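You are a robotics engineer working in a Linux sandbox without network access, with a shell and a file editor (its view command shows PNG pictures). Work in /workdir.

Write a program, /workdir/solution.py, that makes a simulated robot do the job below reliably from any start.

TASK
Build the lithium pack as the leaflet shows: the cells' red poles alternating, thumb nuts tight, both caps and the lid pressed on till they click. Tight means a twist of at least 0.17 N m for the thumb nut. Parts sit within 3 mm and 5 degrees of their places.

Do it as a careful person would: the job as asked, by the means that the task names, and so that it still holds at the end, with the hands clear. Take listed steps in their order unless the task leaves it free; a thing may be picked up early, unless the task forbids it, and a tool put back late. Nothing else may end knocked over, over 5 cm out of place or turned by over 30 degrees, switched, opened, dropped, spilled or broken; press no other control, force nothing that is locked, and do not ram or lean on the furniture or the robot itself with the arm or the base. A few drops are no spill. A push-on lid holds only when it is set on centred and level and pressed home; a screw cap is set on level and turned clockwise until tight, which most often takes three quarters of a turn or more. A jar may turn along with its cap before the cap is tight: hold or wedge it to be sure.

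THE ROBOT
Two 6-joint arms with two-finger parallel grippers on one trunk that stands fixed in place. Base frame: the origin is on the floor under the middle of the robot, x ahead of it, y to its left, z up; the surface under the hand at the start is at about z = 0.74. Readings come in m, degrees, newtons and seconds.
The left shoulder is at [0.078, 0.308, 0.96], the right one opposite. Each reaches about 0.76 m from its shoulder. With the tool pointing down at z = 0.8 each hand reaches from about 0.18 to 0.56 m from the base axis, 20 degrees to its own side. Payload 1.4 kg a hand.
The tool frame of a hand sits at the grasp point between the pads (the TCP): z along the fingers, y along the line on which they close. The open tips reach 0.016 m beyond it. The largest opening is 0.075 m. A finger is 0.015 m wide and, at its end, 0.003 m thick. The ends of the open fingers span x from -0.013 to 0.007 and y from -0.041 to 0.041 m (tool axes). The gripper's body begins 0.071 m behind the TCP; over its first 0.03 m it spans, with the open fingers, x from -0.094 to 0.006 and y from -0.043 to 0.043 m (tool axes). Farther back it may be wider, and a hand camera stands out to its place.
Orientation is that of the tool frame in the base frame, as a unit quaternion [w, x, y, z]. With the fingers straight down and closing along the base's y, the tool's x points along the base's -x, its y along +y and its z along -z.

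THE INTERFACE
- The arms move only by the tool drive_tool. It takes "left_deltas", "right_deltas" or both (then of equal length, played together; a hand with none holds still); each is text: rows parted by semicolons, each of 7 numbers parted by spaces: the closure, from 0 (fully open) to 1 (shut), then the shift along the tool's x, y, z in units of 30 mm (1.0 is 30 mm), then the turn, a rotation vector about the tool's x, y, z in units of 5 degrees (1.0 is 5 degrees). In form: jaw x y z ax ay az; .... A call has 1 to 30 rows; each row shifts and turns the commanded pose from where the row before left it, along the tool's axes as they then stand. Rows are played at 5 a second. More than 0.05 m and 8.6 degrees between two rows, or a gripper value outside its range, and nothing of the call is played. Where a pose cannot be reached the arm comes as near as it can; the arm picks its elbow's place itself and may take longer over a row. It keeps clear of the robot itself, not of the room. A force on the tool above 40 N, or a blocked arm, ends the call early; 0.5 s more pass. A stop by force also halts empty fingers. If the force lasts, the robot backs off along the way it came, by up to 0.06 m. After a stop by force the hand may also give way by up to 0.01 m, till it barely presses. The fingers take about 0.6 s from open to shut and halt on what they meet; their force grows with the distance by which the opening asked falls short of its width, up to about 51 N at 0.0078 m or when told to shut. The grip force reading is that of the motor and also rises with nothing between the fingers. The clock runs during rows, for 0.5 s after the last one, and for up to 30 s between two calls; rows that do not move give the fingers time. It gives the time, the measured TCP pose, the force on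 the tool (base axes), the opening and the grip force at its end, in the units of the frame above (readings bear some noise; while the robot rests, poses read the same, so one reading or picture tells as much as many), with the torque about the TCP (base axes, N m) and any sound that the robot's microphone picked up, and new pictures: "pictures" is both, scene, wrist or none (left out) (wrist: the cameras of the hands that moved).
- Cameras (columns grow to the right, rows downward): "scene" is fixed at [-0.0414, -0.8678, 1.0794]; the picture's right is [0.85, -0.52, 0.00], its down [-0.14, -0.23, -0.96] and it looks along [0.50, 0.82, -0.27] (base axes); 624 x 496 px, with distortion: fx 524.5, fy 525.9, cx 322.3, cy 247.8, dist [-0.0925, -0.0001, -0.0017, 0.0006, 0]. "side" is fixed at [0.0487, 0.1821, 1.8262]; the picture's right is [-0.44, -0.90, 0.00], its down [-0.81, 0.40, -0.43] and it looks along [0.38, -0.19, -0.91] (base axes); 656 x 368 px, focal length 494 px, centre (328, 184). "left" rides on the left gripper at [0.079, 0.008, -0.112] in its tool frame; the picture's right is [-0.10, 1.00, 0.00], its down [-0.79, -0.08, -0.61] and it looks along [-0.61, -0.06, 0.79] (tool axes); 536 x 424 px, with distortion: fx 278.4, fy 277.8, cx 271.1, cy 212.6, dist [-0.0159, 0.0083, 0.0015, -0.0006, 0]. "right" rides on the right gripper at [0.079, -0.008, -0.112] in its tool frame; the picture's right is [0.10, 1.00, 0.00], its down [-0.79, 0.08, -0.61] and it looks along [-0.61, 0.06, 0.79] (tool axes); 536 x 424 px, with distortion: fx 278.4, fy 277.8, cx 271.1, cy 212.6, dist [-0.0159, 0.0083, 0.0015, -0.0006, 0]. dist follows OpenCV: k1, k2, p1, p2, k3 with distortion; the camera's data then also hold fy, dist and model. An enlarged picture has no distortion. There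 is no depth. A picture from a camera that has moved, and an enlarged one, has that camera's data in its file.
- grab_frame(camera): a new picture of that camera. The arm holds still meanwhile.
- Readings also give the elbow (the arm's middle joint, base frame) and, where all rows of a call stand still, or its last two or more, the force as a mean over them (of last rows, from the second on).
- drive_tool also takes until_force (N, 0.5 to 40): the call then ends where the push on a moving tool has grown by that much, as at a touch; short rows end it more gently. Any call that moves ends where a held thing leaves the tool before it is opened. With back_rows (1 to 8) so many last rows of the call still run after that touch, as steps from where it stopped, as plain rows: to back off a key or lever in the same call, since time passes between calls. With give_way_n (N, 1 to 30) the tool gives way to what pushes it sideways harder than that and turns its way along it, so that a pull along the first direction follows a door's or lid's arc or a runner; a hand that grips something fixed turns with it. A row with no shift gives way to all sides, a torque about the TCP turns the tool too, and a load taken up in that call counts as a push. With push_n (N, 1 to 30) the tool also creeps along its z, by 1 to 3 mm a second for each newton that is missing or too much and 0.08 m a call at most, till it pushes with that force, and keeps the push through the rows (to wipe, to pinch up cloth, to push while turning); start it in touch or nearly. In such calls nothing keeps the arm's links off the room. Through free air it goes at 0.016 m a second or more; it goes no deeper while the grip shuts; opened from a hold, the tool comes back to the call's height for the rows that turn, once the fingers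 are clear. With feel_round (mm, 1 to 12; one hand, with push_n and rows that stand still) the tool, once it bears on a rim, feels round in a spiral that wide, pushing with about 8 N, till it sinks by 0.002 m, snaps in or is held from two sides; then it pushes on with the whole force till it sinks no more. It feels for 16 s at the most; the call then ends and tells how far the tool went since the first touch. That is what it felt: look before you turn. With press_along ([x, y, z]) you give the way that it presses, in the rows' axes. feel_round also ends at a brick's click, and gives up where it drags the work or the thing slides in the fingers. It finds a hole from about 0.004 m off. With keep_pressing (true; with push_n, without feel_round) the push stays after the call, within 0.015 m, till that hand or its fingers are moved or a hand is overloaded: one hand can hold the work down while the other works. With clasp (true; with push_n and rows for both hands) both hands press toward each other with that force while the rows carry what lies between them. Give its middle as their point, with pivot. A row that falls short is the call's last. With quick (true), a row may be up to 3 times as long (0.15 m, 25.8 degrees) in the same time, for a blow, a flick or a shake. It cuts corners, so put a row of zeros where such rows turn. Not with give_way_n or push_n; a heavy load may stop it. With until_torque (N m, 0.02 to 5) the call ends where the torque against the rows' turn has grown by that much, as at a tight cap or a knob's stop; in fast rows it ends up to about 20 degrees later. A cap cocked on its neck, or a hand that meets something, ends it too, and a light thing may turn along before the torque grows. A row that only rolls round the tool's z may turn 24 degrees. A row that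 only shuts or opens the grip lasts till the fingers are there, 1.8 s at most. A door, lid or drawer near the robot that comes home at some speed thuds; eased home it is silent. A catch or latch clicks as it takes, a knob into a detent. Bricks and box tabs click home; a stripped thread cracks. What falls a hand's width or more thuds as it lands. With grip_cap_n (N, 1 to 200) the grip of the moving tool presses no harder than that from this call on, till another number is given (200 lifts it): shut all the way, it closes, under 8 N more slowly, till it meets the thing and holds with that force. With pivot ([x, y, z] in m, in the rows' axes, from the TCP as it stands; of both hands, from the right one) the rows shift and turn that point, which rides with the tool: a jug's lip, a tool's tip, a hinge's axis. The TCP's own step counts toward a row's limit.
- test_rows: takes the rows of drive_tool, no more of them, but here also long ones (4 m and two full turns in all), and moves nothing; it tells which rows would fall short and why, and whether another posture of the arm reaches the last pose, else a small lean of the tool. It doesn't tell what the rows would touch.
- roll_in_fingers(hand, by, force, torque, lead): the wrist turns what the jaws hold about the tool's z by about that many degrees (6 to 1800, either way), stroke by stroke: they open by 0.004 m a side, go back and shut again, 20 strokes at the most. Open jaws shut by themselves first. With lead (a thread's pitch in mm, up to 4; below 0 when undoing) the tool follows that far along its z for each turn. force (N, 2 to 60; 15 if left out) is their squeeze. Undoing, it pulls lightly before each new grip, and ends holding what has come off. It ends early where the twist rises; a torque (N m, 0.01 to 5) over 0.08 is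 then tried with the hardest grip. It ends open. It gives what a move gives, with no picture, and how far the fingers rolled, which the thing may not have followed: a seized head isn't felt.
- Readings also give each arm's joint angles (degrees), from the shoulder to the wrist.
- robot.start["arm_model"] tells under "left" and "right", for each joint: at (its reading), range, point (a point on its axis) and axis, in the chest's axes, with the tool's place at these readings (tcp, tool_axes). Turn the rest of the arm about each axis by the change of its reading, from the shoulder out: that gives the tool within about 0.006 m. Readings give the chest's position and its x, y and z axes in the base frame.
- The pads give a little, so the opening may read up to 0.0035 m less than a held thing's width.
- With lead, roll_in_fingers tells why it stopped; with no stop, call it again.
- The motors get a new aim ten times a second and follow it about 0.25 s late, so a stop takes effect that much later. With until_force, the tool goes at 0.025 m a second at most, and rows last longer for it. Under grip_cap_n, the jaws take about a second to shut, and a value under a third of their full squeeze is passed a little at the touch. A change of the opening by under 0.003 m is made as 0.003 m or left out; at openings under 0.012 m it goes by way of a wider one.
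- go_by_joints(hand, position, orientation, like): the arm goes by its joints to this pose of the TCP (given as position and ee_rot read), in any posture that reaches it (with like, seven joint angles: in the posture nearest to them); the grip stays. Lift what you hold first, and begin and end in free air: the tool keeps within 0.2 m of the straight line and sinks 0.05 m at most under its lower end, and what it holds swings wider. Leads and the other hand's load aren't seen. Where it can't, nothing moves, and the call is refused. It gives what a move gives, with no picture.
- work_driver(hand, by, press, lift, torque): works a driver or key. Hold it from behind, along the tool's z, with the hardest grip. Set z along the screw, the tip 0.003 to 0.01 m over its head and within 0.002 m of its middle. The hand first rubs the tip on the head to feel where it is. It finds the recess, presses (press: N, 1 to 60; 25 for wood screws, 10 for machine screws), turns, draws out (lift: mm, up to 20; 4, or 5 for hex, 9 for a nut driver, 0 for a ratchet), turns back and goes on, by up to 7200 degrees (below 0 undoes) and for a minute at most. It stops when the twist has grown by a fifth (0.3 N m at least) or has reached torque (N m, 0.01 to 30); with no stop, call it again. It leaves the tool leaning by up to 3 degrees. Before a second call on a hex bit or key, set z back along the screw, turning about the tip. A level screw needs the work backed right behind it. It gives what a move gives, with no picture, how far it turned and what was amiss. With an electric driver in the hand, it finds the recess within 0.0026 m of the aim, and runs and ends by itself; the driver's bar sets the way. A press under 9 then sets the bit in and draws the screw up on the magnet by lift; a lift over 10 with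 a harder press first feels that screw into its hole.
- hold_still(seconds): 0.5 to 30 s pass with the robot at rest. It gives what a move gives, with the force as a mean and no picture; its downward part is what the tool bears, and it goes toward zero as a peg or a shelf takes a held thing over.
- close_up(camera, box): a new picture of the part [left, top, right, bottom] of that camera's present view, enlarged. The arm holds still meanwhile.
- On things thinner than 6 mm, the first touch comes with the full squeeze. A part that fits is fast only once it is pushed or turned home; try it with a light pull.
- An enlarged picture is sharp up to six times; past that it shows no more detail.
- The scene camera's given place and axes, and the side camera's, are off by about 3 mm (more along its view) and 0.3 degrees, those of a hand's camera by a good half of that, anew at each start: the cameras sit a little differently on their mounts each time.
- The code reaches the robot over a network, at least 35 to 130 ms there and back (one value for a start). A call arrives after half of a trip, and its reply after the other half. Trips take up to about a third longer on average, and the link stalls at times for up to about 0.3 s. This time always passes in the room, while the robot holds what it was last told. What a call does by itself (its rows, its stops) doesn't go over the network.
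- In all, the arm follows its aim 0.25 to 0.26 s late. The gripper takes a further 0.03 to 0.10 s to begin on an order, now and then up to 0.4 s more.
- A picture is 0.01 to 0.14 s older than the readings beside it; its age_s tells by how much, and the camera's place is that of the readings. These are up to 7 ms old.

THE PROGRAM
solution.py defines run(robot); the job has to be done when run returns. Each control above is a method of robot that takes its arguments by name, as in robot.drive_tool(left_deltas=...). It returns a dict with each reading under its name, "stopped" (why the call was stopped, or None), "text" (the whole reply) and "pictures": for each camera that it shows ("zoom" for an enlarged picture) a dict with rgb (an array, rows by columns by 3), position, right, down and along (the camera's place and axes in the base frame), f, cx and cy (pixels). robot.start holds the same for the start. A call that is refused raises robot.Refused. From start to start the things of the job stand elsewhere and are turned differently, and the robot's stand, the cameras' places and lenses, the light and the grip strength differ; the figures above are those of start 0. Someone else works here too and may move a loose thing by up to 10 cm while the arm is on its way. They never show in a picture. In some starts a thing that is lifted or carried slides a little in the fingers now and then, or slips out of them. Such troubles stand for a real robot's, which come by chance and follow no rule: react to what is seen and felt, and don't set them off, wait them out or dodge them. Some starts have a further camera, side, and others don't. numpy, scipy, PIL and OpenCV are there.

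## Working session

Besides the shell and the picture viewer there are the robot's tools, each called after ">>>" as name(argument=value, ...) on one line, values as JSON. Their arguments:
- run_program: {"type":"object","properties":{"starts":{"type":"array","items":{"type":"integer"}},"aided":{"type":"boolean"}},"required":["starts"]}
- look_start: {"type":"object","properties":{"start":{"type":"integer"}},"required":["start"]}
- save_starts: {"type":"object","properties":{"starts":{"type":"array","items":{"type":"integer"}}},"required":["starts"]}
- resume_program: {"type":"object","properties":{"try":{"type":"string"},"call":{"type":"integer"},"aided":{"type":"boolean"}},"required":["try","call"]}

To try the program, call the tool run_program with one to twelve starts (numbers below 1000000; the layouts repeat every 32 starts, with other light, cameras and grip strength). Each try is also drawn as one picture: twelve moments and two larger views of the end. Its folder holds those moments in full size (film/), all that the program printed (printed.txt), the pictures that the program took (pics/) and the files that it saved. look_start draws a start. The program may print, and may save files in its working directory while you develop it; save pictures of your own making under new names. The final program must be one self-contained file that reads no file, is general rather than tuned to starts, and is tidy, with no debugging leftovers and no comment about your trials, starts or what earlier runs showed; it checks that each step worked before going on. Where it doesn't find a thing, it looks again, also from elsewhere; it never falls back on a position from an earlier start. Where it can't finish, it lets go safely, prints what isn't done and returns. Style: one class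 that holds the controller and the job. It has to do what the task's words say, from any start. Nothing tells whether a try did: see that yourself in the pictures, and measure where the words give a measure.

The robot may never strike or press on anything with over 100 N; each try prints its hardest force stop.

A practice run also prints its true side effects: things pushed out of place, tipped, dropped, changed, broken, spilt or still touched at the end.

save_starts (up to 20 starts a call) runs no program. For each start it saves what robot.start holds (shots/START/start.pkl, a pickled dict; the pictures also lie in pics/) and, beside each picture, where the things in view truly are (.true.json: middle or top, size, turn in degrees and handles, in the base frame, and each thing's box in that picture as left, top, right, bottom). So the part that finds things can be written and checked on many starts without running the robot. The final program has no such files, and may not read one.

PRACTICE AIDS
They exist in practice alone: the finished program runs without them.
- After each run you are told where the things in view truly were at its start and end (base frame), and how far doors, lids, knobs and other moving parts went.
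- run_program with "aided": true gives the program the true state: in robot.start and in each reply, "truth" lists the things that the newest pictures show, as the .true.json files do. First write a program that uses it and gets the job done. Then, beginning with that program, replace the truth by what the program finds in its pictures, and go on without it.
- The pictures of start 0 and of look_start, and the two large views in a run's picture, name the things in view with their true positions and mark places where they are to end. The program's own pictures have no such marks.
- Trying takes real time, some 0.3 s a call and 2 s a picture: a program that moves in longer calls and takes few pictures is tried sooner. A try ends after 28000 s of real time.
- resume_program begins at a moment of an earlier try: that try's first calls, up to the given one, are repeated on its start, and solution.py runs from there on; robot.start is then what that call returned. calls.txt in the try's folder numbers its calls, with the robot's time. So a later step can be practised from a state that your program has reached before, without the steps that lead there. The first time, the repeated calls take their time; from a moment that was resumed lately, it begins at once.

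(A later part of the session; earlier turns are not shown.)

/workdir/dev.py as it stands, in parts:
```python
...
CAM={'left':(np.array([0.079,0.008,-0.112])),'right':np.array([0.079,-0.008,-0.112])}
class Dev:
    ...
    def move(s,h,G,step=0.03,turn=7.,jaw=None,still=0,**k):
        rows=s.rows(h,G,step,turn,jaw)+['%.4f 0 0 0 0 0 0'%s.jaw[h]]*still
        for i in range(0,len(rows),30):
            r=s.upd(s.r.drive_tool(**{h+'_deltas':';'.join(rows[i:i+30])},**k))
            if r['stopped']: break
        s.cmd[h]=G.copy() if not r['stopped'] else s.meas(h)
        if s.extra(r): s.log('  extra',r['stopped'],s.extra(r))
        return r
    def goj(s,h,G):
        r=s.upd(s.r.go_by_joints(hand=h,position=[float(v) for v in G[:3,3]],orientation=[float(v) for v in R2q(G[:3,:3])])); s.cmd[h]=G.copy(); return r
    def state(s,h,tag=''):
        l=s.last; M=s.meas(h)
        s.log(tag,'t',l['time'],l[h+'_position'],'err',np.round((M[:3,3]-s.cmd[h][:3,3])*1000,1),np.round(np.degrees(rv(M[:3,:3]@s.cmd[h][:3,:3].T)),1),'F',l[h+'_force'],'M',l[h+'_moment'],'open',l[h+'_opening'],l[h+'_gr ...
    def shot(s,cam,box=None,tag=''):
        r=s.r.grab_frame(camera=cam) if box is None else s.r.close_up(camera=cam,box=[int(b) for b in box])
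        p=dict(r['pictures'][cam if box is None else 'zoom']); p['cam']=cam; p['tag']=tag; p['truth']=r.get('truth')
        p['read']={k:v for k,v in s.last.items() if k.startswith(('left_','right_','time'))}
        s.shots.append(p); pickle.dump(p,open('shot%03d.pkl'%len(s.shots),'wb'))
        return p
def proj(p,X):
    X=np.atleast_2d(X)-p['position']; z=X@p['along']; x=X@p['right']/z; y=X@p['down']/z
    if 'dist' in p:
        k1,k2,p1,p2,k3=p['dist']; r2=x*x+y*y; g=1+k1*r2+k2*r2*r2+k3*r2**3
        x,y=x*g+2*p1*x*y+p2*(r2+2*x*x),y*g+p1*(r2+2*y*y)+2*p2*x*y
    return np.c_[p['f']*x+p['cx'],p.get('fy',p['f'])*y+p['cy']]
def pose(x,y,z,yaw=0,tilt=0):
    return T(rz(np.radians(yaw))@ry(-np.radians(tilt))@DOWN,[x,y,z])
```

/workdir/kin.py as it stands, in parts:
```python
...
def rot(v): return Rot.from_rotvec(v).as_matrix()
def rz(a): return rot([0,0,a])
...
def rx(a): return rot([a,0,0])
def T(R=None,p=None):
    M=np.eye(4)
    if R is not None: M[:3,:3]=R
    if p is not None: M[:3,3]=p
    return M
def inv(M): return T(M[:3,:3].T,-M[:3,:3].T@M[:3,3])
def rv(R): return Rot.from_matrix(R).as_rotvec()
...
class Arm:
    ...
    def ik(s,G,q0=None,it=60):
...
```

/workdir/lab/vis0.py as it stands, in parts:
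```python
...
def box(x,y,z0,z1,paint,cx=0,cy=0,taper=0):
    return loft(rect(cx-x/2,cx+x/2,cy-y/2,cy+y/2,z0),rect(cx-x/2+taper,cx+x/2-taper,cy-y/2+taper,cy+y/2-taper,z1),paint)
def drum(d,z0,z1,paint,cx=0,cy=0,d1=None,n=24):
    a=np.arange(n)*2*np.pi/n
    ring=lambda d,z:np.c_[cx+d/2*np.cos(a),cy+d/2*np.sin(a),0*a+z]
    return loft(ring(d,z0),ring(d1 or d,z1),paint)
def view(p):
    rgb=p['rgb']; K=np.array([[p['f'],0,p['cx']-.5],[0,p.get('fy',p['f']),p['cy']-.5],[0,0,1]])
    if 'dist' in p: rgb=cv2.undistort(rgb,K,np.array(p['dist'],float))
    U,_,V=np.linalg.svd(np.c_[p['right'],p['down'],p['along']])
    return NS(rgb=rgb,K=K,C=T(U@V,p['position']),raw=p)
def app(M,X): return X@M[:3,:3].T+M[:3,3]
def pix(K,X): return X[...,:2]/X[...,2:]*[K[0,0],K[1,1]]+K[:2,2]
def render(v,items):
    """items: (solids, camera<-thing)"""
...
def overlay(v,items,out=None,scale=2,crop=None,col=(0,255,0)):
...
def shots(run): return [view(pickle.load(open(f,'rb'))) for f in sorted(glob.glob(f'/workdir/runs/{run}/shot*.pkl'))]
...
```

View /workdir/tmp/a.png

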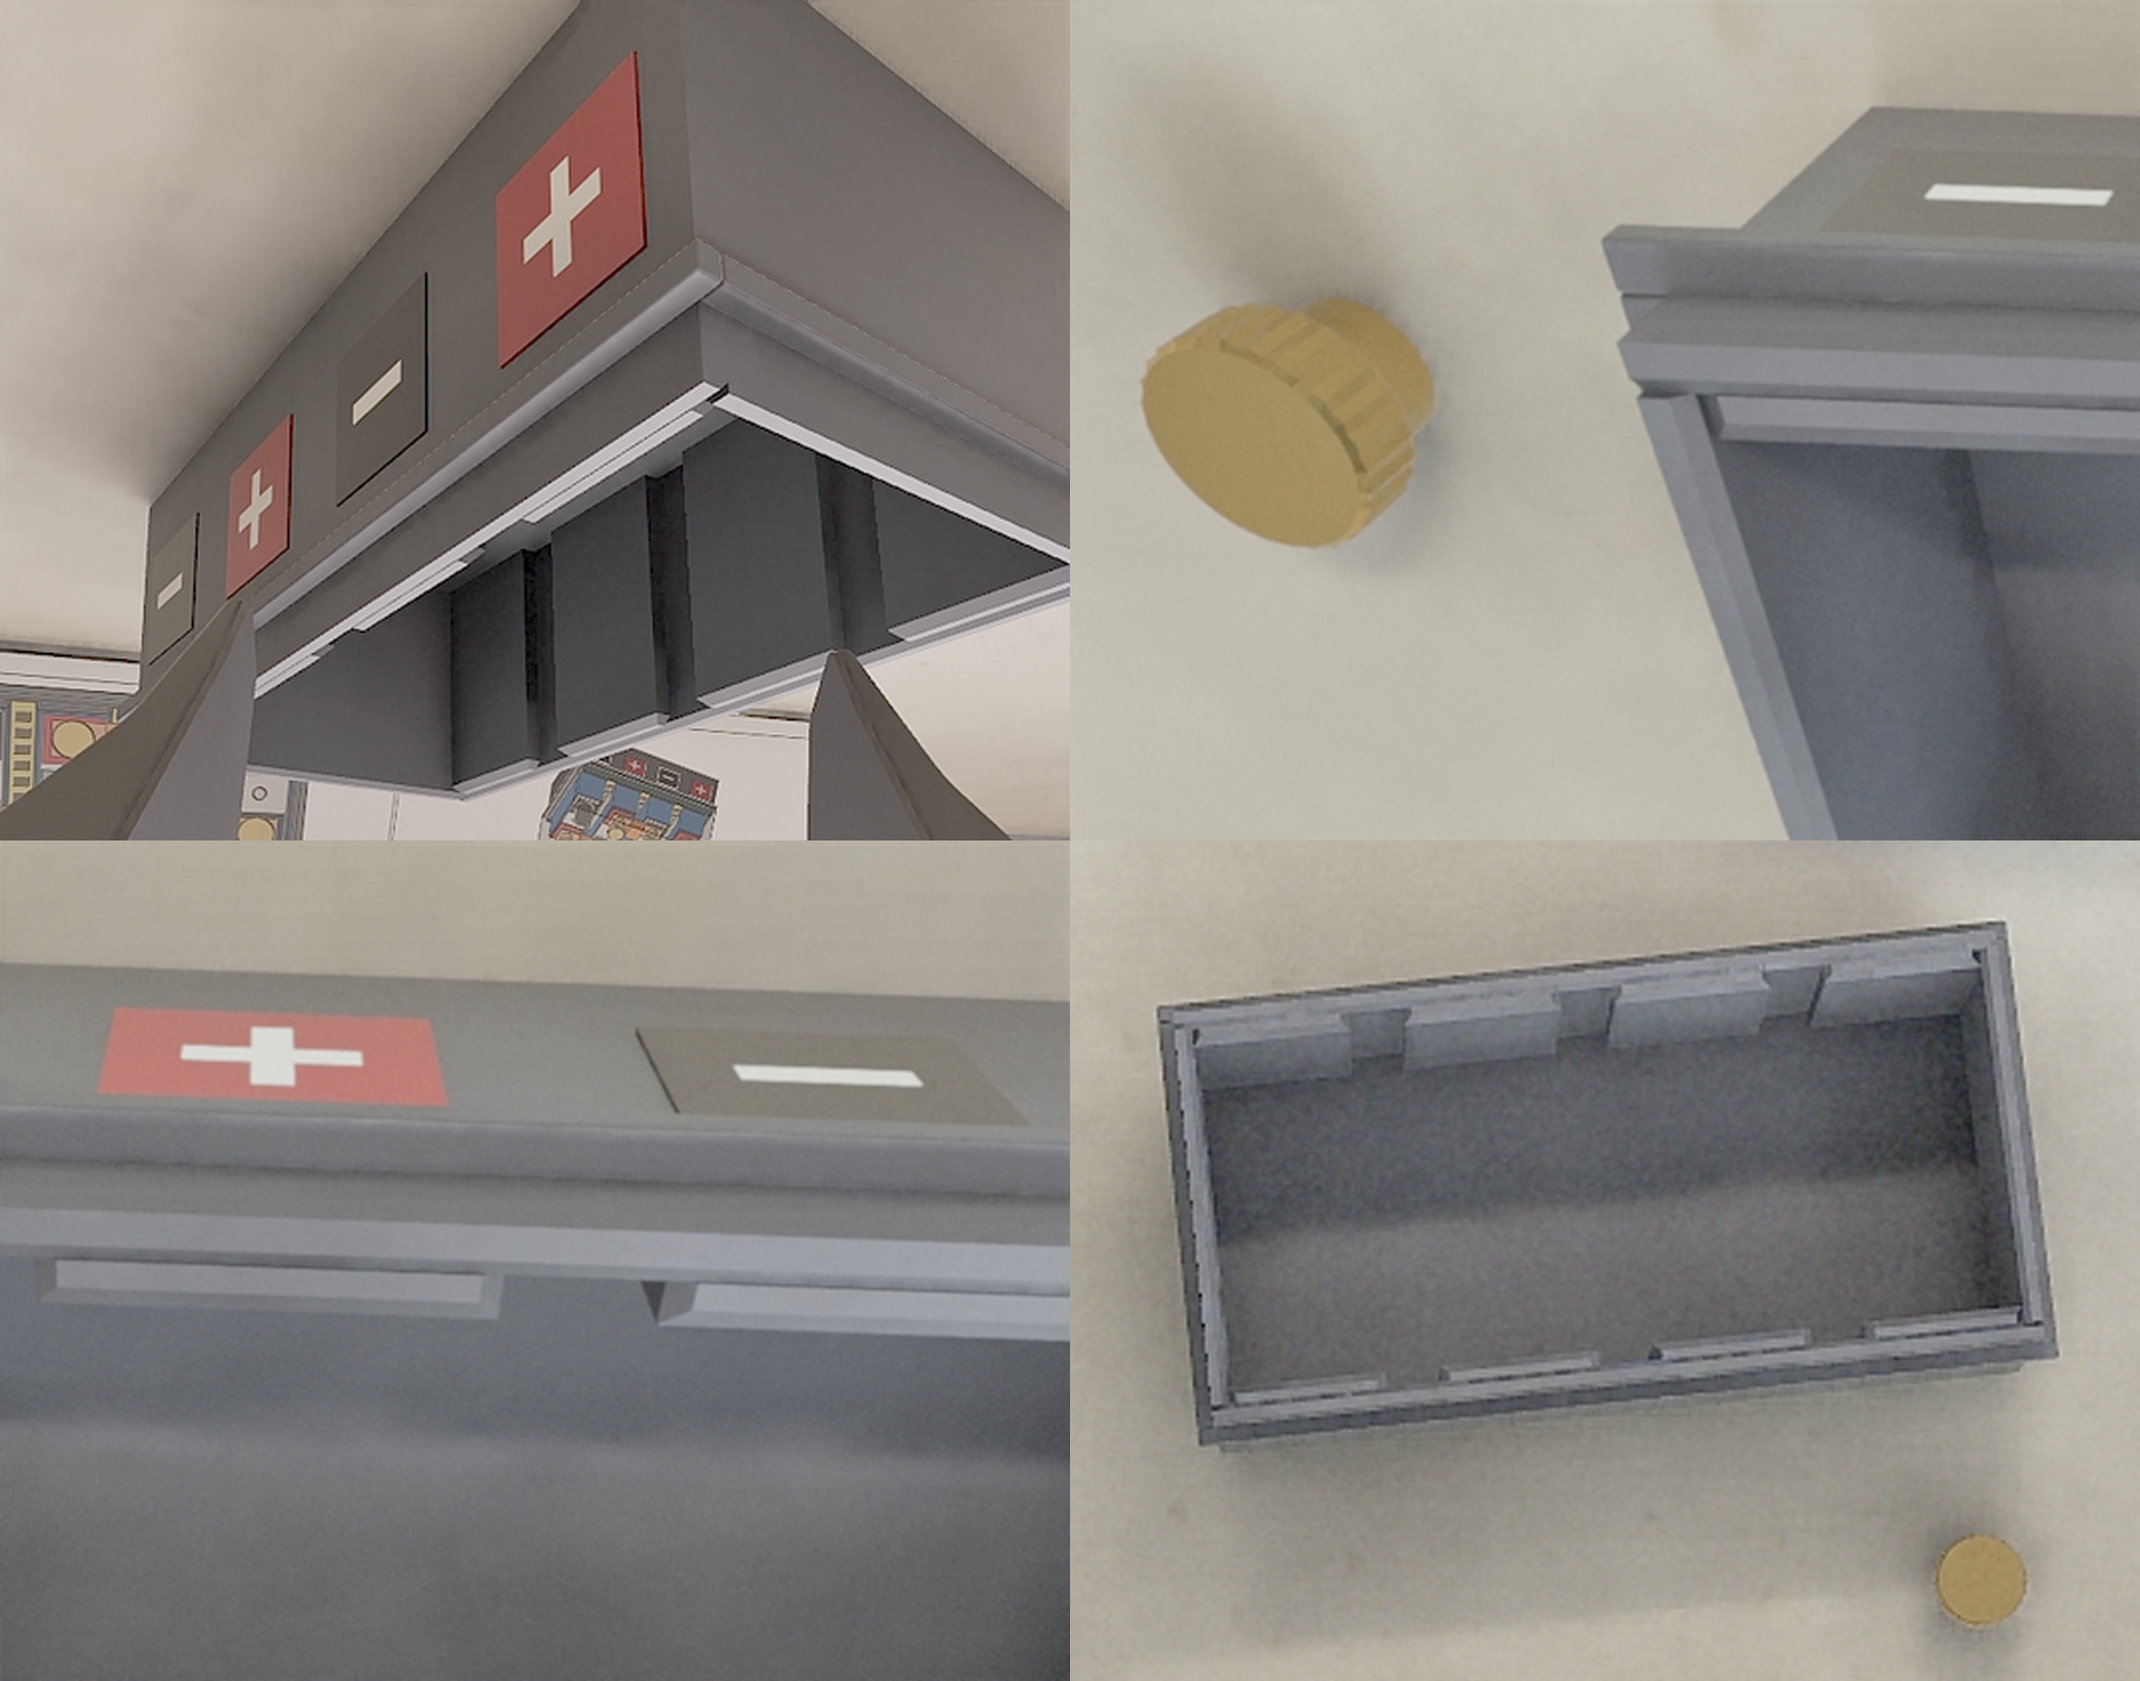

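```bash
cd /workdir/lab; cat > man.py <<'E'
from vis0 import *
from scipy.optimize import least_squares
np.set_printoptions(precision=3,suppress=True,linewidth=150)
def pert(M,x): return M@T(rot(x[3:]),x[:3])
def manual(obs,D,free):
    """obs: list of (view, M0, [(expr,(u,v))], scale, offset)"""
    def res(x):
        d=dict(D); d.update(zip(free,x[6*len(obs):])); r=[]
        for k,(v,M0,pts,sc,off) in enumerate(obs):
            M=pert(M0,x[6*k:6*k+6])
            for e,u in pts: r+=list(pix(v.K,app(M,np.array(eval(e,{},d))/1000))-(np.array(u)/sc+off-.5))
        return np.r_[r,0.02*(x[6*len(obs):]-[D[f] for f in free])]
    o=least_squares(res,np.r_[np.zeros(6*len(obs)),[D[f] for f in free]],loss='soft_l1',x_scale='jac')
    print('rms',np.sqrt((o.fun**2).mean()),{f:round(v,2) for f,v in zip(free,o.x[6*len(obs):])})
    return [pert(ob[1],o.x[6*k:6*k+6]) for k,ob in enumerate(obs)],o.fun
E
python3 - <<'E'
from man import *
S=shots('005_start0'); S2=shots('004_start2')
W0=T(rz(np.radians(-17)),[0.519,-0.096,0.74]); W2=T(rz(np.radians(-89)),[0.459,0.048,0.74])
D=dict(Lx=101.5,Ly=52.5,H=68,Wx=97.5,Wy=48.5,l0=53,l1=56,c=1,m=15,mz=30,P=48,mt=0.6,Iy=40.5,rw=17.5,rz=65,rc=1.2,t=4)
A=[('-Lx,-Ly,l1',(724,281)),('-Lx,-Ly,l0',(722,256)),('-Wx,-Wy,l1',(700,302)),('-Wx,-Wy,H-c',(708,382)),('Wx,-Wy,0',(150,510)),('Wx-c,Wy-c,H',(462,800)),
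('-1.5*P-m,-Wy-mt,mz-m',(636,52)),('-1.5*P-m,-Wy-mt,mz+m',(645,246)),('-1.5*P+m,-Wy-mt,mz+m',(502,368)),('-1.5*P+m,-Wy-mt,mz-m',(498,201)),
('-.5*P-m,-Wy-mt,mz-m',(426,273)),('-.5*P-m,-Wy-mt,mz+m',(426,432)),('-.5*P+m,-Wy-mt,mz+m',(339,505)),
('.5*P-m,-Wy-mt,mz-m',(291,414)),('.5*P-m,-Wy-mt,mz+m',(290,548)),('.5*P+m,-Wy-mt,mz+m',(227,598)),('.5*P+m,-Wy-mt,mz-m',(229,481)),('1.5*P-m,-Wy-mt,mz-m',(197,514)),('1.5*P-m,-Wy-mt,mz+m',(194,628)),
('-1.5*P+rw,Iy,rz-rc',(890,631)),('-.5*P+rw,Iy,rz-rc',(698,702)),('-.5*P-rw,Iy,rz-rc',(832,650)),('.5*P-rw,Iy,rz-rc',(658,714)),('.5*P+rw,Iy,rz-rc',(558,750)),('1.5*P-rw,Iy,rz-rc',(530,760)),
('-1.5*P+rw-rc,Iy+rc,rz',(907,637)),('-.5*P+rw-rc,Iy+rc,rz',(710,707)),('-Wx+c,-Wy+t-c,H',(712,401)),('-Wx+c,-Wy+c,H',(720,389))]
B=[('Lx,-Ly,l1',(1605,240)),('Lx,-Ly,l0',(1617,226)),('Wx,-Wy,0',(1877,107)),('Wx,-Wy,H-c',(1620,345)),('Wx-c,-Wy+t-c,H',(1645,386)),('Wx-c,-Wy+c,H',(1632,352)),('Lx,-Wy,l1',(1621,291))]
B=[(e,(u-1072,v)) for e,(u,v) in B]
C=[('.5*P+m,-Wy-mt,mz-m',(115,1010)),('.5*P-m,-Wy-mt,mz-m',(430,1020)),('.5*P-m,-Wy-mt,mz+m',(448,1107)),('.5*P+m,-Wy-mt,mz+m',(99,1095)),('-.5*P+m,-Wy-mt,mz-m',(640,1030)),('-.5*P+m,-Wy-mt,mz+m',(682,1114)),('-.5*P-m,-Wy-mt,mz+m',(1030,1127)),
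('.5*P+rw,-Iy,rz-rc',(40,1304)),('.5*P-rw,-Iy,rz-rc',(499,1321)),('-.5*P+rw,-Iy,rz-rc',(660,1327)),('.5*P+rw-rc,-Iy-rc,rz',(56,1288)),('.5*P-rw+rc,-Iy-rc,rz',(484,1304)),('-.5*P+rw-rc,-Iy-rc,rz',(692,1312))]
C=[(e,(u,v-842)) for e,(u,v) in C]
E=[('Lx,-Ly,l1',(1159,1009)),('-Lx,-Ly,l1',(2009,923)),('-Lx,Ly,l1',(2062,1359)),('Lx,Ly,l1',(1201,1447)),('Wx,Wy,0',(1223,1454))]
E=[(e,((u-1072)/1072*357+160,(v-842)/842*280+70)) for e,(u,v) in E]
obs=[(S[8],inv(S[8].C)@W0,A,2,0),(S2[4],inv(S2[4].C)@W2,C,2,0),(S2[0],inv(S2[0].C)@W2,E,1,0)]
Ms,r=manual(obs,D,[k for k in D if k not in('Lx','Ly','H')])
print(r)
for M,o,W in zip(Ms,obs,(W0,W2,W2)):
    Ct=W@inv(M); print((Ct[:3,3]-o[0].C[:3,3])*1000,np.degrees(rv(Ct[:3,:3]@o[0].C[:3,:3].T)))
E
```

```text
rms 1.5565188717978442 {'Wx': np.float64(96.39), 'Wy': np.float64(49.97), 'l0': np.float64(54.87), 'l1': np.float64(57.52), 'c': np.float64(0.83), 'm': np.float64(14.69), 'mz': np.float64(31.08), 'P': np.float64(49.88), 'mt': np.float64(1.48), 'Iy': np.float64(41.37), 'rw': np.float64(18.49), 'rz': np.float64(67.43), 'rc': np.float64(1.79), 't': np.float64(2.27)}
[-2.092 -2.3   -2.028  0.083  1.322  3.344  0.519 -0.26  -0.955 -0.139  4.795  1.226 -1.971  2.246  0.901  2.552  2.261 -0.204  0.683 -3.453 -0.068
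 -1.342  1.794 -0.26   0.621  0.336 -0.453 -1.445 -0.553  0.157  0.016  0.842  0.418 -3.7   -1.534 -1.584 -1.83   1.076 -1.693 -0.284  0.685 -1.166
  0.093  0.279  0.853  0.168  1.358  0.469  0.266  1.05  -2.899  0.536  0.634 -0.322  0.486 -2.869 -5.323  2.294  1.211  0.038 -5.343  0.57  -0.525
 -0.355  0.272 -0.679 -5.199 -0.576  3.443  0.55   2.56   0.353 -0.445 -0.017  0.079 -0.281 -0.354 -0.415  1.517  0.626 -0.612  0.221 -0.283 -0.04
 -0.153 -0.92  -0.151 -0.322 -0.389  0.513  0.474  0.308  0.245  0.238 -0.022  0.029  0.037  0.03  -0.003 -0.006  0.022  0.038  0.018  0.017  0.02
  0.049  0.012 -0.035]
[-6.358 -5.803  4.705] [ 5.521  3.389 -3.327]
[ -4.423 -24.279 -31.509] [-8.804 12.835 -2.922]
[-51.115 -35.168   7.969] [ 1.203 -1.927 -0.095]
```

```bash
cd /workdir/lab; python3 - <<'E'
from man import *
S=shots('005_start0'); S2=shots('004_start2')
W0=T(rz(np.radians(-17)),[0.519,-0.096,0.74]); W2=T(rz(np.radians(-89)),[0.459,0.048,0.74])
D=dict(Lx=101.5,Ly=52.5,H=68,Wx=97.5,Wy=48.5,l0=53,l1=56,c=1,m=15,mh=15,mz=30,P=48,mt=0.6,Iy=40.5,rw=17.5,rz=65,rc=1.2,t=4)
A=[('-Lx,-Ly,l1',(724,281)),('-Lx,-Ly,l0',(722,256)),('-Wx,-Wy,l1',(700,302)),('-Wx,-Wy,H-c',(708,382)),('Wx,-Wy,0',(150,510)),('Wx-c,Wy-c,H',(462,800)),
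('-1.5*P-m,-Wy-mt,mz-mh',(636,52)),('-1.5*P-m,-Wy-mt,mz+mh',(645,246)),('-1.5*P+m,-Wy-mt,mz+mh',(502,368)),('-1.5*P+m,-Wy-mt,mz-mh',(498,201)),
('-.5*P-m,-Wy-mt,mz-mh',(426,273)),('-.5*P-m,-Wy-mt,mz+mh',(426,432)),('-.5*P+m,-Wy-mt,mz+mh',(339,505)),
('.5*P-m,-Wy-mt,mz-mh',(291,414)),('.5*P-m,-Wy-mt,mz+mh',(290,548)),('.5*P+m,-Wy-mt,mz+mh',(227,598)),('.5*P+m,-Wy-mt,mz-mh',(229,481)),('1.5*P-m,-Wy-mt,mz-mh',(197,514)),('1.5*P-m,-Wy-mt,mz+mh',(194,628)),
('-1.5*P+rw,Iy,rz-rc',(890,631)),('-.5*P+rw,Iy,rz-rc',(698,702)),('-.5*P-rw,Iy,rz-rc',(832,650)),('.5*P-rw,Iy,rz-rc',(658,714)),('.5*P+rw,Iy,rz-rc',(558,750)),('1.5*P-rw,Iy,rz-rc',(530,760)),
('-1.5*P+rw-rc,Iy+rc,rz',(907,637)),('-.5*P+rw-rc,Iy+rc,rz',(710,707)),('-Wx+c,-Wy+t-c,H',(712,401)),('-Wx+c,-Wy+c,H',(720,389))]
A=A[:-2]
C=[('.5*P+m,-Wy-mt,mz-mh',(115,1010)),('.5*P-m,-Wy-mt,mz-mh',(430,1020)),('.5*P-m,-Wy-mt,mz+mh',(448,1107)),('.5*P+m,-Wy-mt,mz+mh',(99,1095)),('-.5*P+m,-Wy-mt,mz-mh',(640,1030)),('-.5*P+m,-Wy-mt,mz+mh',(682,1114)),('-.5*P-m,-Wy-mt,mz+mh',(1030,1127)),
('.5*P+rw,-Iy,rz-rc',(40,1304)),('.5*P-rw,-Iy,rz-rc',(499,1321)),('-.5*P+rw,-Iy,rz-rc',(660,1327)),('.5*P+rw-rc,-Iy-rc,rz',(56,1288)),('.5*P-rw+rc,-Iy-rc,rz',(484,1304)),('-.5*P+rw-rc,-Iy-rc,rz',(692,1312))]
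C=[(e,(u,v-842)) for e,(u,v) in C]
E=[('Lx,-Ly,l1',(1159,1009)),('-Lx,-Ly,l1',(2009,923)),('-Lx,Ly,l1',(2062,1359)),('Lx,Ly,l1',(1201,1447)),('Wx,Wy,0',(1223,1454))]
E=[(e,((u-1072)/1072*357+160,(v-842)/842*280+70)) for e,(u,v) in E]
obs=[(S[8],inv(S[8].C)@W0,A,2,0),(S2[4],inv(S2[4].C)@W2,C,2,0),(S2[0],inv(S2[0].C)@W2,E,1,0)]
Ms,r=manual(obs,D,[k for k in D if k not in('Lx','Ly','H')])
print(np.round(r,1))
for M,o,W in zip(Ms,obs,(W0,W2,W2)):
    Ct=W@inv(M); print((Ct[:3,3]-o[0].C[:3,3])*1000,np.degrees(rv(Ct[:3,:3]@o[0].C[:3,:3].T)))
E
```

```text
rms 1.2628621969377771 {'Wx': np.float64(96.12), 'Wy': np.float64(49.16), 'l0': np.float64(54.5), 'l1': np.float64(56.94), 'c': np.float64(2.57), 'm': np.float64(14.85), 'mh': np.float64(13.6), 'mz': np.float64(30.19), 'P': np.float64(49.43), 'mt': np.float64(0.17), 'Iy': np.float64(39.98), 'rw': np.float64(18.34), 'rz': np.float64(66.64), 'rc': np.float64(1.79), 't': np.float64(4.0)}
[-3.9 -2.4 -3.8  0.1  1.1  5.7  0.  -0.2 -3.3 -0.2  4.2  0.8 -0.4  1.8  2.4  0.2  1.4 -0.3 -0.3 -1.  -0.2  0.4  2.  -1.1  0.1  0.3 -0.5  0.5 -0.1
 -0.7  0.3  0.3  0.1 -1.3 -1.  -0.  -0.7 -0.1 -0.4  0.   0.5 -1.2  0.9  0.5  0.5 -0.   0.8 -0.1 -0.3  0.3 -1.3  1.   0.6 -0.3  0.9  0.1 -2.1  0.7
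  0.9 -0.3 -0.3 -0.7 -4.6 -0.6  0.5  0.4  2.2  0.3 -0.4 -0.2  0.1 -0.4 -0.4 -0.5  1.6  0.7 -0.7  0.3 -0.3  0.1 -0.2 -0.8 -0.3 -0.2 -0.2  0.4  0.4
  0.2  0.3  0.2 -0.   0.   0.   0.   0.  -0.  -0.   0.   0.  -0.  -0.   0.   0.   0.   0. ]
[-2.991 -1.444 -2.629] [ 6.065  2.473 -3.975]
[ -4.878 -23.17  -34.111] [-9.076 11.896 -3.124]
[-28.714 -39.98    3.201] [ 1.389 -1.053 -0.12 ]
```

```bash
cd /workdir/lab; cat > geo0.py <<'E'
from vis0 import *
DIM={'case':dict(Lx=101.5,Ly=52.5,H=68,Wx=97,Wy=48.5,l0=54,l1=57,c=1,m=15,mh=14,mz=30,P=48.6,mt=0.4,Iy=40.6,rw=17.7,rz=66,rc=1.3,t=3.5,px=9,pw=2),
'cell':dict(X=36,Y=80,H=98,tx=33,ty=77,tz=98.4,px=30,py=26,pz=100.5,pc=24,s=24,wd=18,wz=102,sd=6,sz=115,vd=8),
'spacer':dict(X=12,Y=88,H=62,hx=8,hy=6,hp=9.4),
'bar':dict(X=72,Y=21,t=2,bx=18,by=21,bz=14,r=1.5,hd=8,hc=24),
'nut':dict(d0=14,z0=12,d1=21.5,z1=24),
'cap':dict(d=22,z=24,r=3)}
def build(kind,D=None):
    d=NS(**{**DIM[kind],**(D or {})}); S=[]
    if kind=='case':
        S.append(box(2*d.Wx-1,2*d.Wy-1,0,3,'dark'))
        for s in(-1,1):
            for (x,y,cx,cy) in((2*d.Wx,d.t,0,s*(d.Wy-d.t/2)),(d.t,2*d.Wy-2*d.t,s*(d.Wx-d.t/2),0)):
                S+=[box(x,y,0,d.H-d.c,'dark',cx,cy),box(x,y,d.H-d.c,d.H,'dark',cx,cy,d.c)]
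            S+=[box(2*d.Lx,d.Ly-d.Wy,d.l0,d.l1,'dark',0,s*(d.Ly+d.Wy)/2),box(d.Lx-d.Wx,2*d.Wy,d.l0,d.l1,'dark',s*(d.Lx+d.Wx)/2,0)]
            for k in range(4):
                w=d.Wy-d.t-d.Iy; a=(2*d.rw,w); c=((k-1.5)*d.P,s*(d.Iy+w/2))
                S+=[box(*a,3,d.rz-d.rc,'dark',*c),box(*a,d.rz-d.rc,d.rz,'dark',*c,d.rc)]
        for k in range(4):
            x=(k-1.5)*d.P
            S.append(box(2*d.m,d.mt,d.mz-d.mh,d.mz+d.mh,['red','dark'][k%2],x,-d.Wy-d.mt/2))
            S.append(box(2*d.px,.1,d.mz-d.pw,d.mz+d.pw,'white',x,-d.Wy-d.mt-.05))
            if k%2==0: S.append(box(2*d.pw,.1,d.mz-d.px,d.mz+d.px,'white',x,-d.Wy-d.mt-.05))
    if kind=='cell':
        S=[box(d.X,d.Y,0,d.H,'blue'),box(d.tx,d.ty,d.H,d.tz,'white')]
        for s,p in((-1,'red'),(1,'dark')):
            S+=[box(d.px,d.py,d.tz,d.pz,p,0,s*d.pc),drum(d.wd,d.pz,d.wz,'steel',0,s*d.s),drum(d.sd,d.wz,d.sz,'steel',0,s*d.s,n=12)]
    if kind=='spacer':
        S=[box(d.X,d.Y,0,d.H,'yellow')]+[box(d.hx,d.hy,d.H,d.H+.1,'vent',0,(k-4)*d.hp) for k in range(9)]
    if kind=='bar':
        S=[box(d.X,d.Y,0,d.t,'copper'),box(d.bx,d.by,d.t,d.bz-d.r,'orange'),box(d.bx,d.by,d.bz-d.r,d.bz,'orange',taper=d.r)]+[drum(d.hd,d.t,d.t+.05,'hole',s*d.hc,0,n=16) for s in(-1,1)]
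    if kind=='nut':
        S=[drum(d.d0,0,d.z0,'brass'),drum(d.d1,d.z0,d.z1,'brass')]
    if kind=='cap':
        S=[drum(d.d,0,d.z-d.r,'red'),drum(d.d,d.z-d.r,d.z,'red',d1=d.d-1.4*d.r)]
    return S
KIND={'cell case':'case','lithium cell':'cell','air spacer':'spacer','bus bar':'bar','thumb nut':'nut'}
def truthpose(t): return T(rz(np.radians(t['yaw'])),[*t['centre'][:2],t['foot_top_z'][0]])
def starttruth(i):
    import json
    return json.load(open(f'/workdir/shots/{i%32}/pics/000_scene.true.json'))['things']
E
python3 - <<'E'
from geo0 import *
import time
ims=[]
for i,cam in((0,'left'),(2,'scene'),(3,'right'),(6,'left')):
    s=pickle.load(open(f'../shots/{i}/start.pkl','rb')); v=view(s['pictures'][cam])
    items=[(build(KIND[t['name']]),inv(v.C)@truthpose(t)) for t in starttruth(i)]
    t=time.time(); render(v,items); print(time.time()-t)
    ims.append(cv2.resize(overlay(v,items),(1000,790)))
cv2.imwrite('../tmp/a.png',np.vstack([np.hstack(ims[:2]),np.hstack(ims[2:])])[...,::-1])
E
```

```text
0.0072171688079833984
0.008749246597290039
0.008060455322265625
0.011896610260009766
```

View /workdir/tmp/a.png

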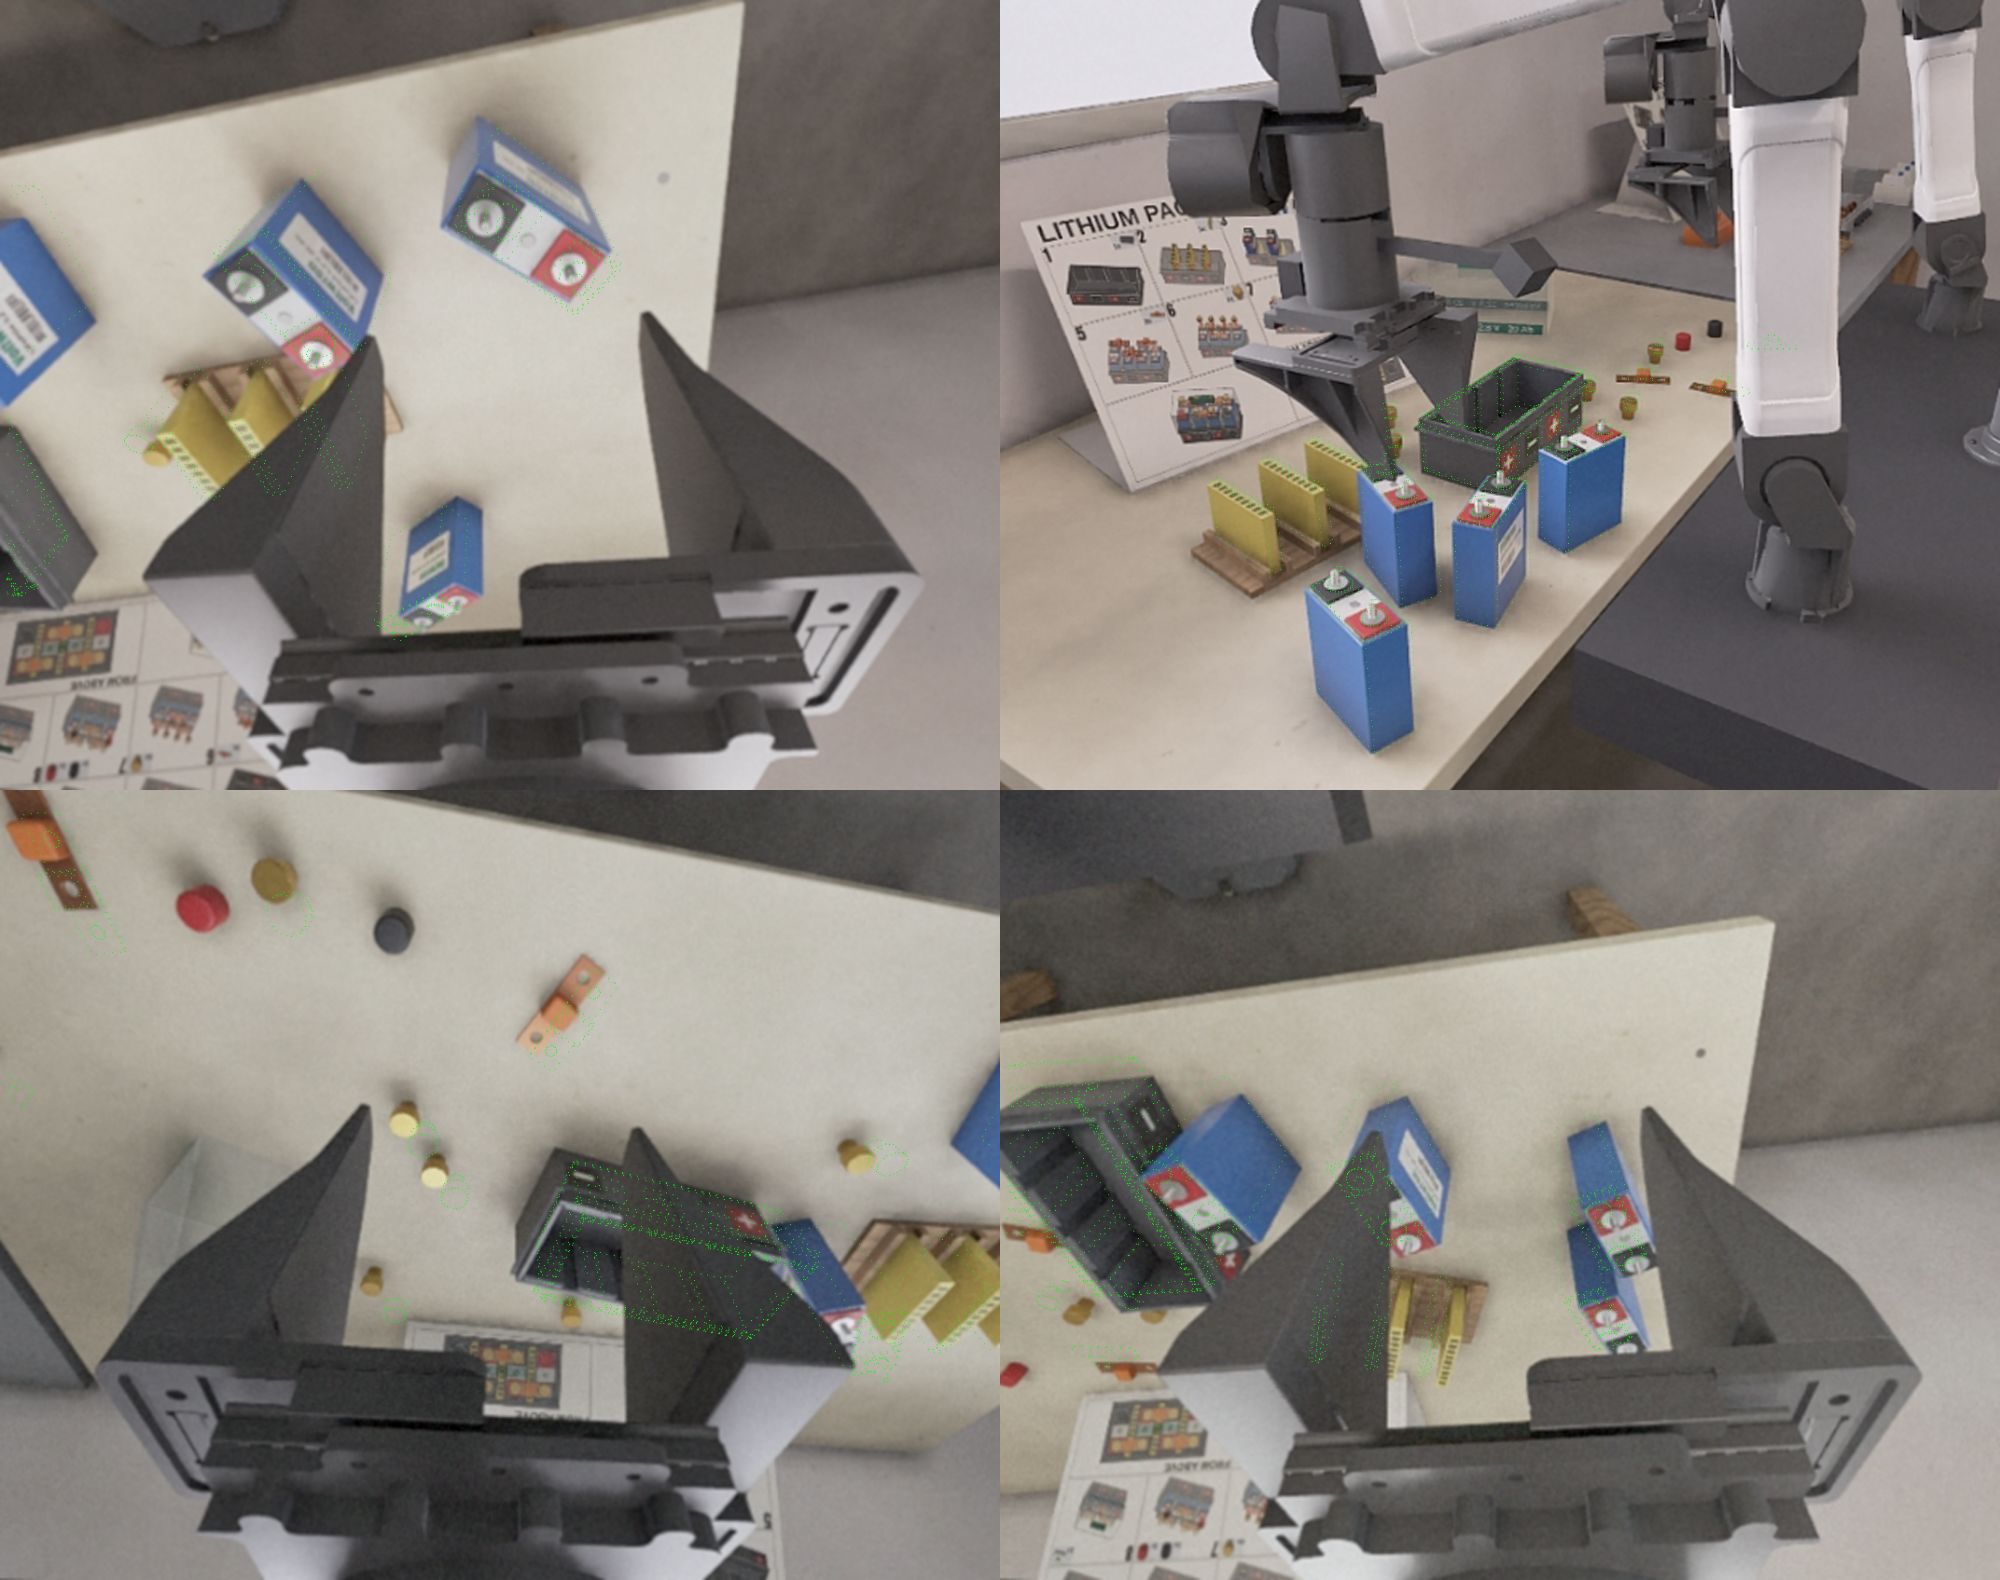

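```bash
cd /workdir/lab; sed -i "s/((-1,'red'),(1,'dark'))/((1,'red'),(-1,'dark'))/" geo0.py; python3 - <<'E'
from geo0 import *
from collections import defaultdict
np.set_printoptions(precision=2,suppress=True,linewidth=150)
acc=defaultdict(list)
for i in range(16):
  s=pickle.load(open(f'../shots/{i}/start.pkl','rb')); tb=[]
  for cam in('side','scene'):
    v=view(s['pictures'][cam])
    items=[(build(KIND[t['name']]),inv(v.C)@truthpose(t)) for t in starttruth(i)]
    lab,near,tab=render(v,items)
    anym=(lab>=0).astype(np.uint8)
    ring=(cv2.dilate(anym,np.ones((31,31)))>0)&~(cv2.dilate(anym,np.ones((9,9)))>0)
    px=v.rgb[ring].astype(float); px=px[px.sum(1)>np.median(px.sum(1))]
    tbl=np.median(px,0); tb.append(tbl)
    paints=np.array([t[2] for t in tab]+['none'])[lab]
    for p in set(t[2] for t in tab):
        m=cv2.erode((paints==p).astype(np.uint8),np.ones((4,4)))>0
        acc[p].append(v.rgb[m]/tbl)
    acc['table'].append(v.rgb[ring][::5]/tbl)
  print(i,tb)
im=np.full((900,1800,3),255,np.uint8)
cols=dict(table=(150,150,100),blue=(0,0,255),red=(255,0,0),dark=(0,0,0),yellow=(220,220,0),brass=(160,110,0),copper=(200,0,200),orange=(255,130,0),white=(0,200,200),steel=(0,255,0))
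for p,c in cols.items():
    a=np.vstack(acc[p]); l=np.log(a+0.08); f=np.c_[l[:,0]-l[:,1],l[:,2]-l[:,1],l.max(1)]
    print(p,len(a),*[np.percentile(f[:,k],[10,50,90]) for k in range(3)])
    for q in f[np.random.permutation(len(f))[:2500]]:
        cv2.circle(im,(int(400+300*q[0]),int(400-300*q[1])),1,c,-1); cv2.circle(im,(int(1400+300*q[1]),int(250-300*q[2])),1,c,-1)
for k in np.arange(-1.5,1.6,.5):
    cv2.line(im,(int(400+300*k),0),(int(400+300*k),900),(200,200,200));cv2.line(im,(int(1400+300*k),0),(int(1400+300*k),900),(200,200,200)); cv2.line(im,(0,int(400+300*k)),(1800,int(400+300*k)),(200,200,200))
cv2.imwrite('../tmp/a.png',cv2.resize(im,None,fx=.7,fy=.7,interpolation=cv2.INTER_AREA)[...,::-1])
E
```

```text
0 [array([172., 168., 159.]), array([182., 167., 150.])]
1 [array([199., 187., 174.]), array([183., 173., 158.])]
2 [array([153., 147., 129.]), array([172., 158., 145.])]
3 [array([176., 176., 164.]), array([170., 161., 147.])]
4 [array([156., 156., 142.]), array([158., 147., 127.])]
5 [array([180., 171., 158.]), array([187., 179., 169.])]
6 [array([179., 167., 142.]), array([192., 170., 152.])]
7 [array([211., 195., 174.]), array([174., 155., 134.])]
8 [array([165., 150., 129.]), array([154., 145., 126.])]
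9 [array([163., 154., 139.]), array([194., 181., 168.])]
10 [array([184., 173., 160.]), array([157., 145., 129.])]
11 [array([188., 180., 169.]), array([178., 170., 159.])]
12 [array([196., 189., 173.]), array([182., 178., 169.])]
13 [array([156., 141., 125.]), array([141., 128., 117.])]
14 [array([203., 196., 179.]), array([194., 183., 159.])]
15 [array([202., 190., 172.]), array([168., 155., 139.])]
table 122648 [-0.02  0.01  0.04] [-0.05 -0.01  0.07] [-0.69  0.    0.14]
blue 83681 [-0.52 -0.35 -0.03] [0.07 0.5  0.6 ] [-0.6  -0.18  0.17]
red 799 [-0.18 -0.02  0.64] [-0.02  0.12  0.36] [-1.08 -0.71  0.04]
dark 99669 [-0.05 -0.02  0.03] [0.   0.11 0.15] [-1.38 -0.96 -0.5 ]
yellow 28127 [0.06 0.12 0.17] [-0.7  -0.61 -0.24] [-0.54 -0.22 -0.02]
brass 9571 [0.02 0.19 0.26] [-0.64 -0.45 -0.05] [-0.64 -0.31  0.05]
copper 2220 [0.04 0.27 0.45] [-0.24 -0.14 -0.03] [-0.71 -0.32  0.07]
orange 5140 [0.06 0.52 0.67] [-0.52 -0.34 -0.04] [-0.93 -0.14  0.1 ]
white 3128 [-0.06 -0.04 -0.  ] [0.07 0.1  0.14] [-0.14  0.24  0.35]
steel 2952 [-0.04 -0.    0.53] [0.06 0.1  0.14] [-0.91 -0.13  0.24]
```

View /workdir/tmp/a.png

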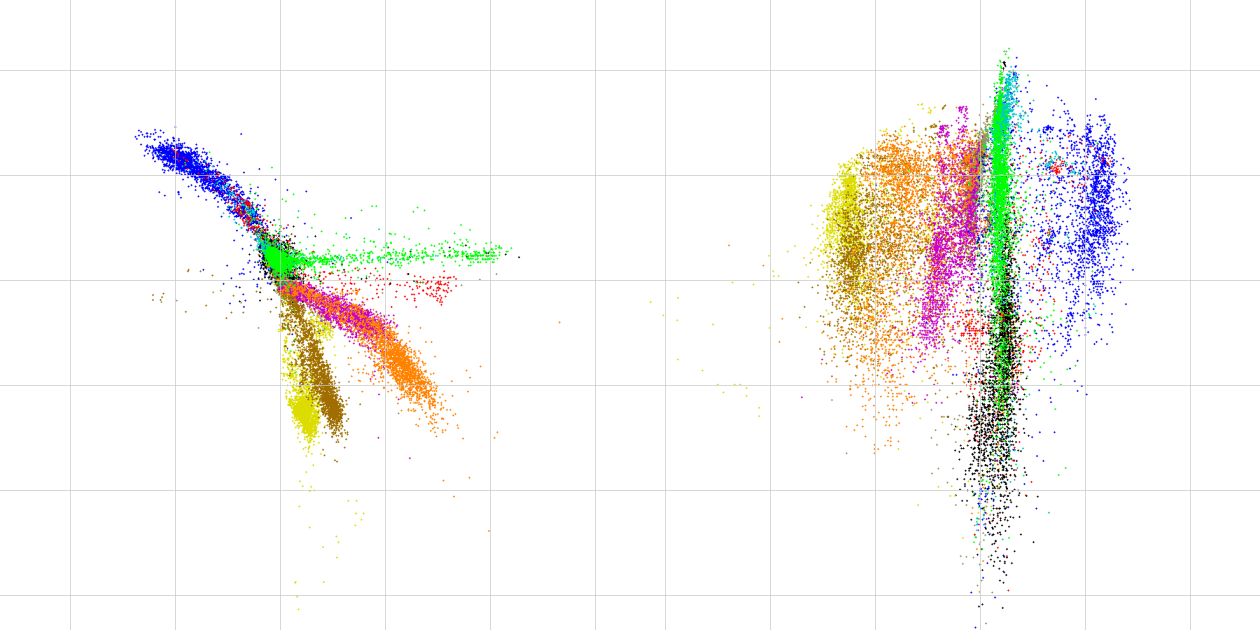

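```bash
cd /workdir; cat > solution.py <<'E'
import sys; sys.path.insert(0,'/workdir')
from dev import *
def run(robot):
    d=Dev(robot)
    tr=robot.start['truth']; rng=np.random.default_rng(1)
    def zoom(cam,p,X,size,tag):
        u=proj(p,X)[0]; hgt,w=p['rgb'].shape[:2]; a=size/2; b=a*hgt/w
        u=np.clip(u,[a,b],[w-a,hgt-b])
        d.shot(cam,[u[0]-a,u[1]-b,u[0]+a,u[1]+b],tag)
    for h,o,sg in(('left','right',1),('right','left',-1)):
        d.move(o,pose(0.2,-sg*0.52,1.0,-sg*50),step=0.045,turn=8)
        A=d.arm[h]; n=0; first=None
        while n<34:
            k=rng.choice([0,0,0,0,1,2,3,4,6] if h=='left' else [0,0,0,0,0,8,9,14,15]); c=np.array(tr[k]['centre'])
            z=rng.uniform(0.9,1.0) if (h=='left') else rng.uniform(0.88,0.98)
            yaw=rng.uniform(-130,130); tilt=rng.choice([0,0,0,10,20,35]); roll=rng.choice([0,0,0,10,-10])
            G=pose(0,0,0,yaw,tilt)@T(rx(np.radians(roll)))
            ray=G[:3,:3]@np.array([-np.sin(0.36),0,np.cos(0.36)]); off=G[:3,:3]@CAM[h]
            cam=c-ray*(c[2]-z-off[2])/ray[2]; G[:3,3]=cam-off
            if G[0,3]<0.22 or G[0,3]>0.5 or G[1,3]*sg<-0.12: continue
            q,e=A.ik(G,d.q(h))
            if e>1e-4 or (q-A.rng[:,0]).min()<0.03 or (A.rng[:,1]-q).min()<0.03: continue
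            B=d.cmd[h]; ok=True; qq=d.q(h)
            for t in np.linspace(0,1,12):
                qq,e=A.ik(T(B[:3,:3]@rot(t*rv(B[:3,:3].T@G[:3,:3])),B[:3,3]*(1-t)+G[:3,3]*t),qq); ok&=e<1e-3
            if not ok: continue
            d.move(h,G,step=0.045,turn=8,still=1,jaw=0. if n%2 else 1.); n+=1
            d.state(h); p=d.shot(h,tag='full')
            if n%2==0 or k: zoom(h,p,c+[0,0,0.02*(k<8)],300 if k==0 else 200 if k<8 else 120,'zoom%d'%k)
            if first is None and k==0: first=G
        for v in ([0.03,0,0,0,0,0],[-0.03,0,0,0,0,0],[0,0.03,0,0,0,0],[0,-0.03,0,0,0,0],[0,0,0,0,0,0.3],[0,0,0,0,0,-0.3]):
            try: 
                if v[0]>0: d.goj(h,first)
            except robot.Refused: first=d.cmd[h]
            d.move(h,first@T(rot(v[3:]),v[:3])); d.move(h,first,still=1); d.state(h,'rep'); d.shot(h,tag='rep')
        try: d.goj(h,pose(0.3,sg*0.3,0.99,0))
        except robot.Refused: pass
E
```

```text
(no output)
```

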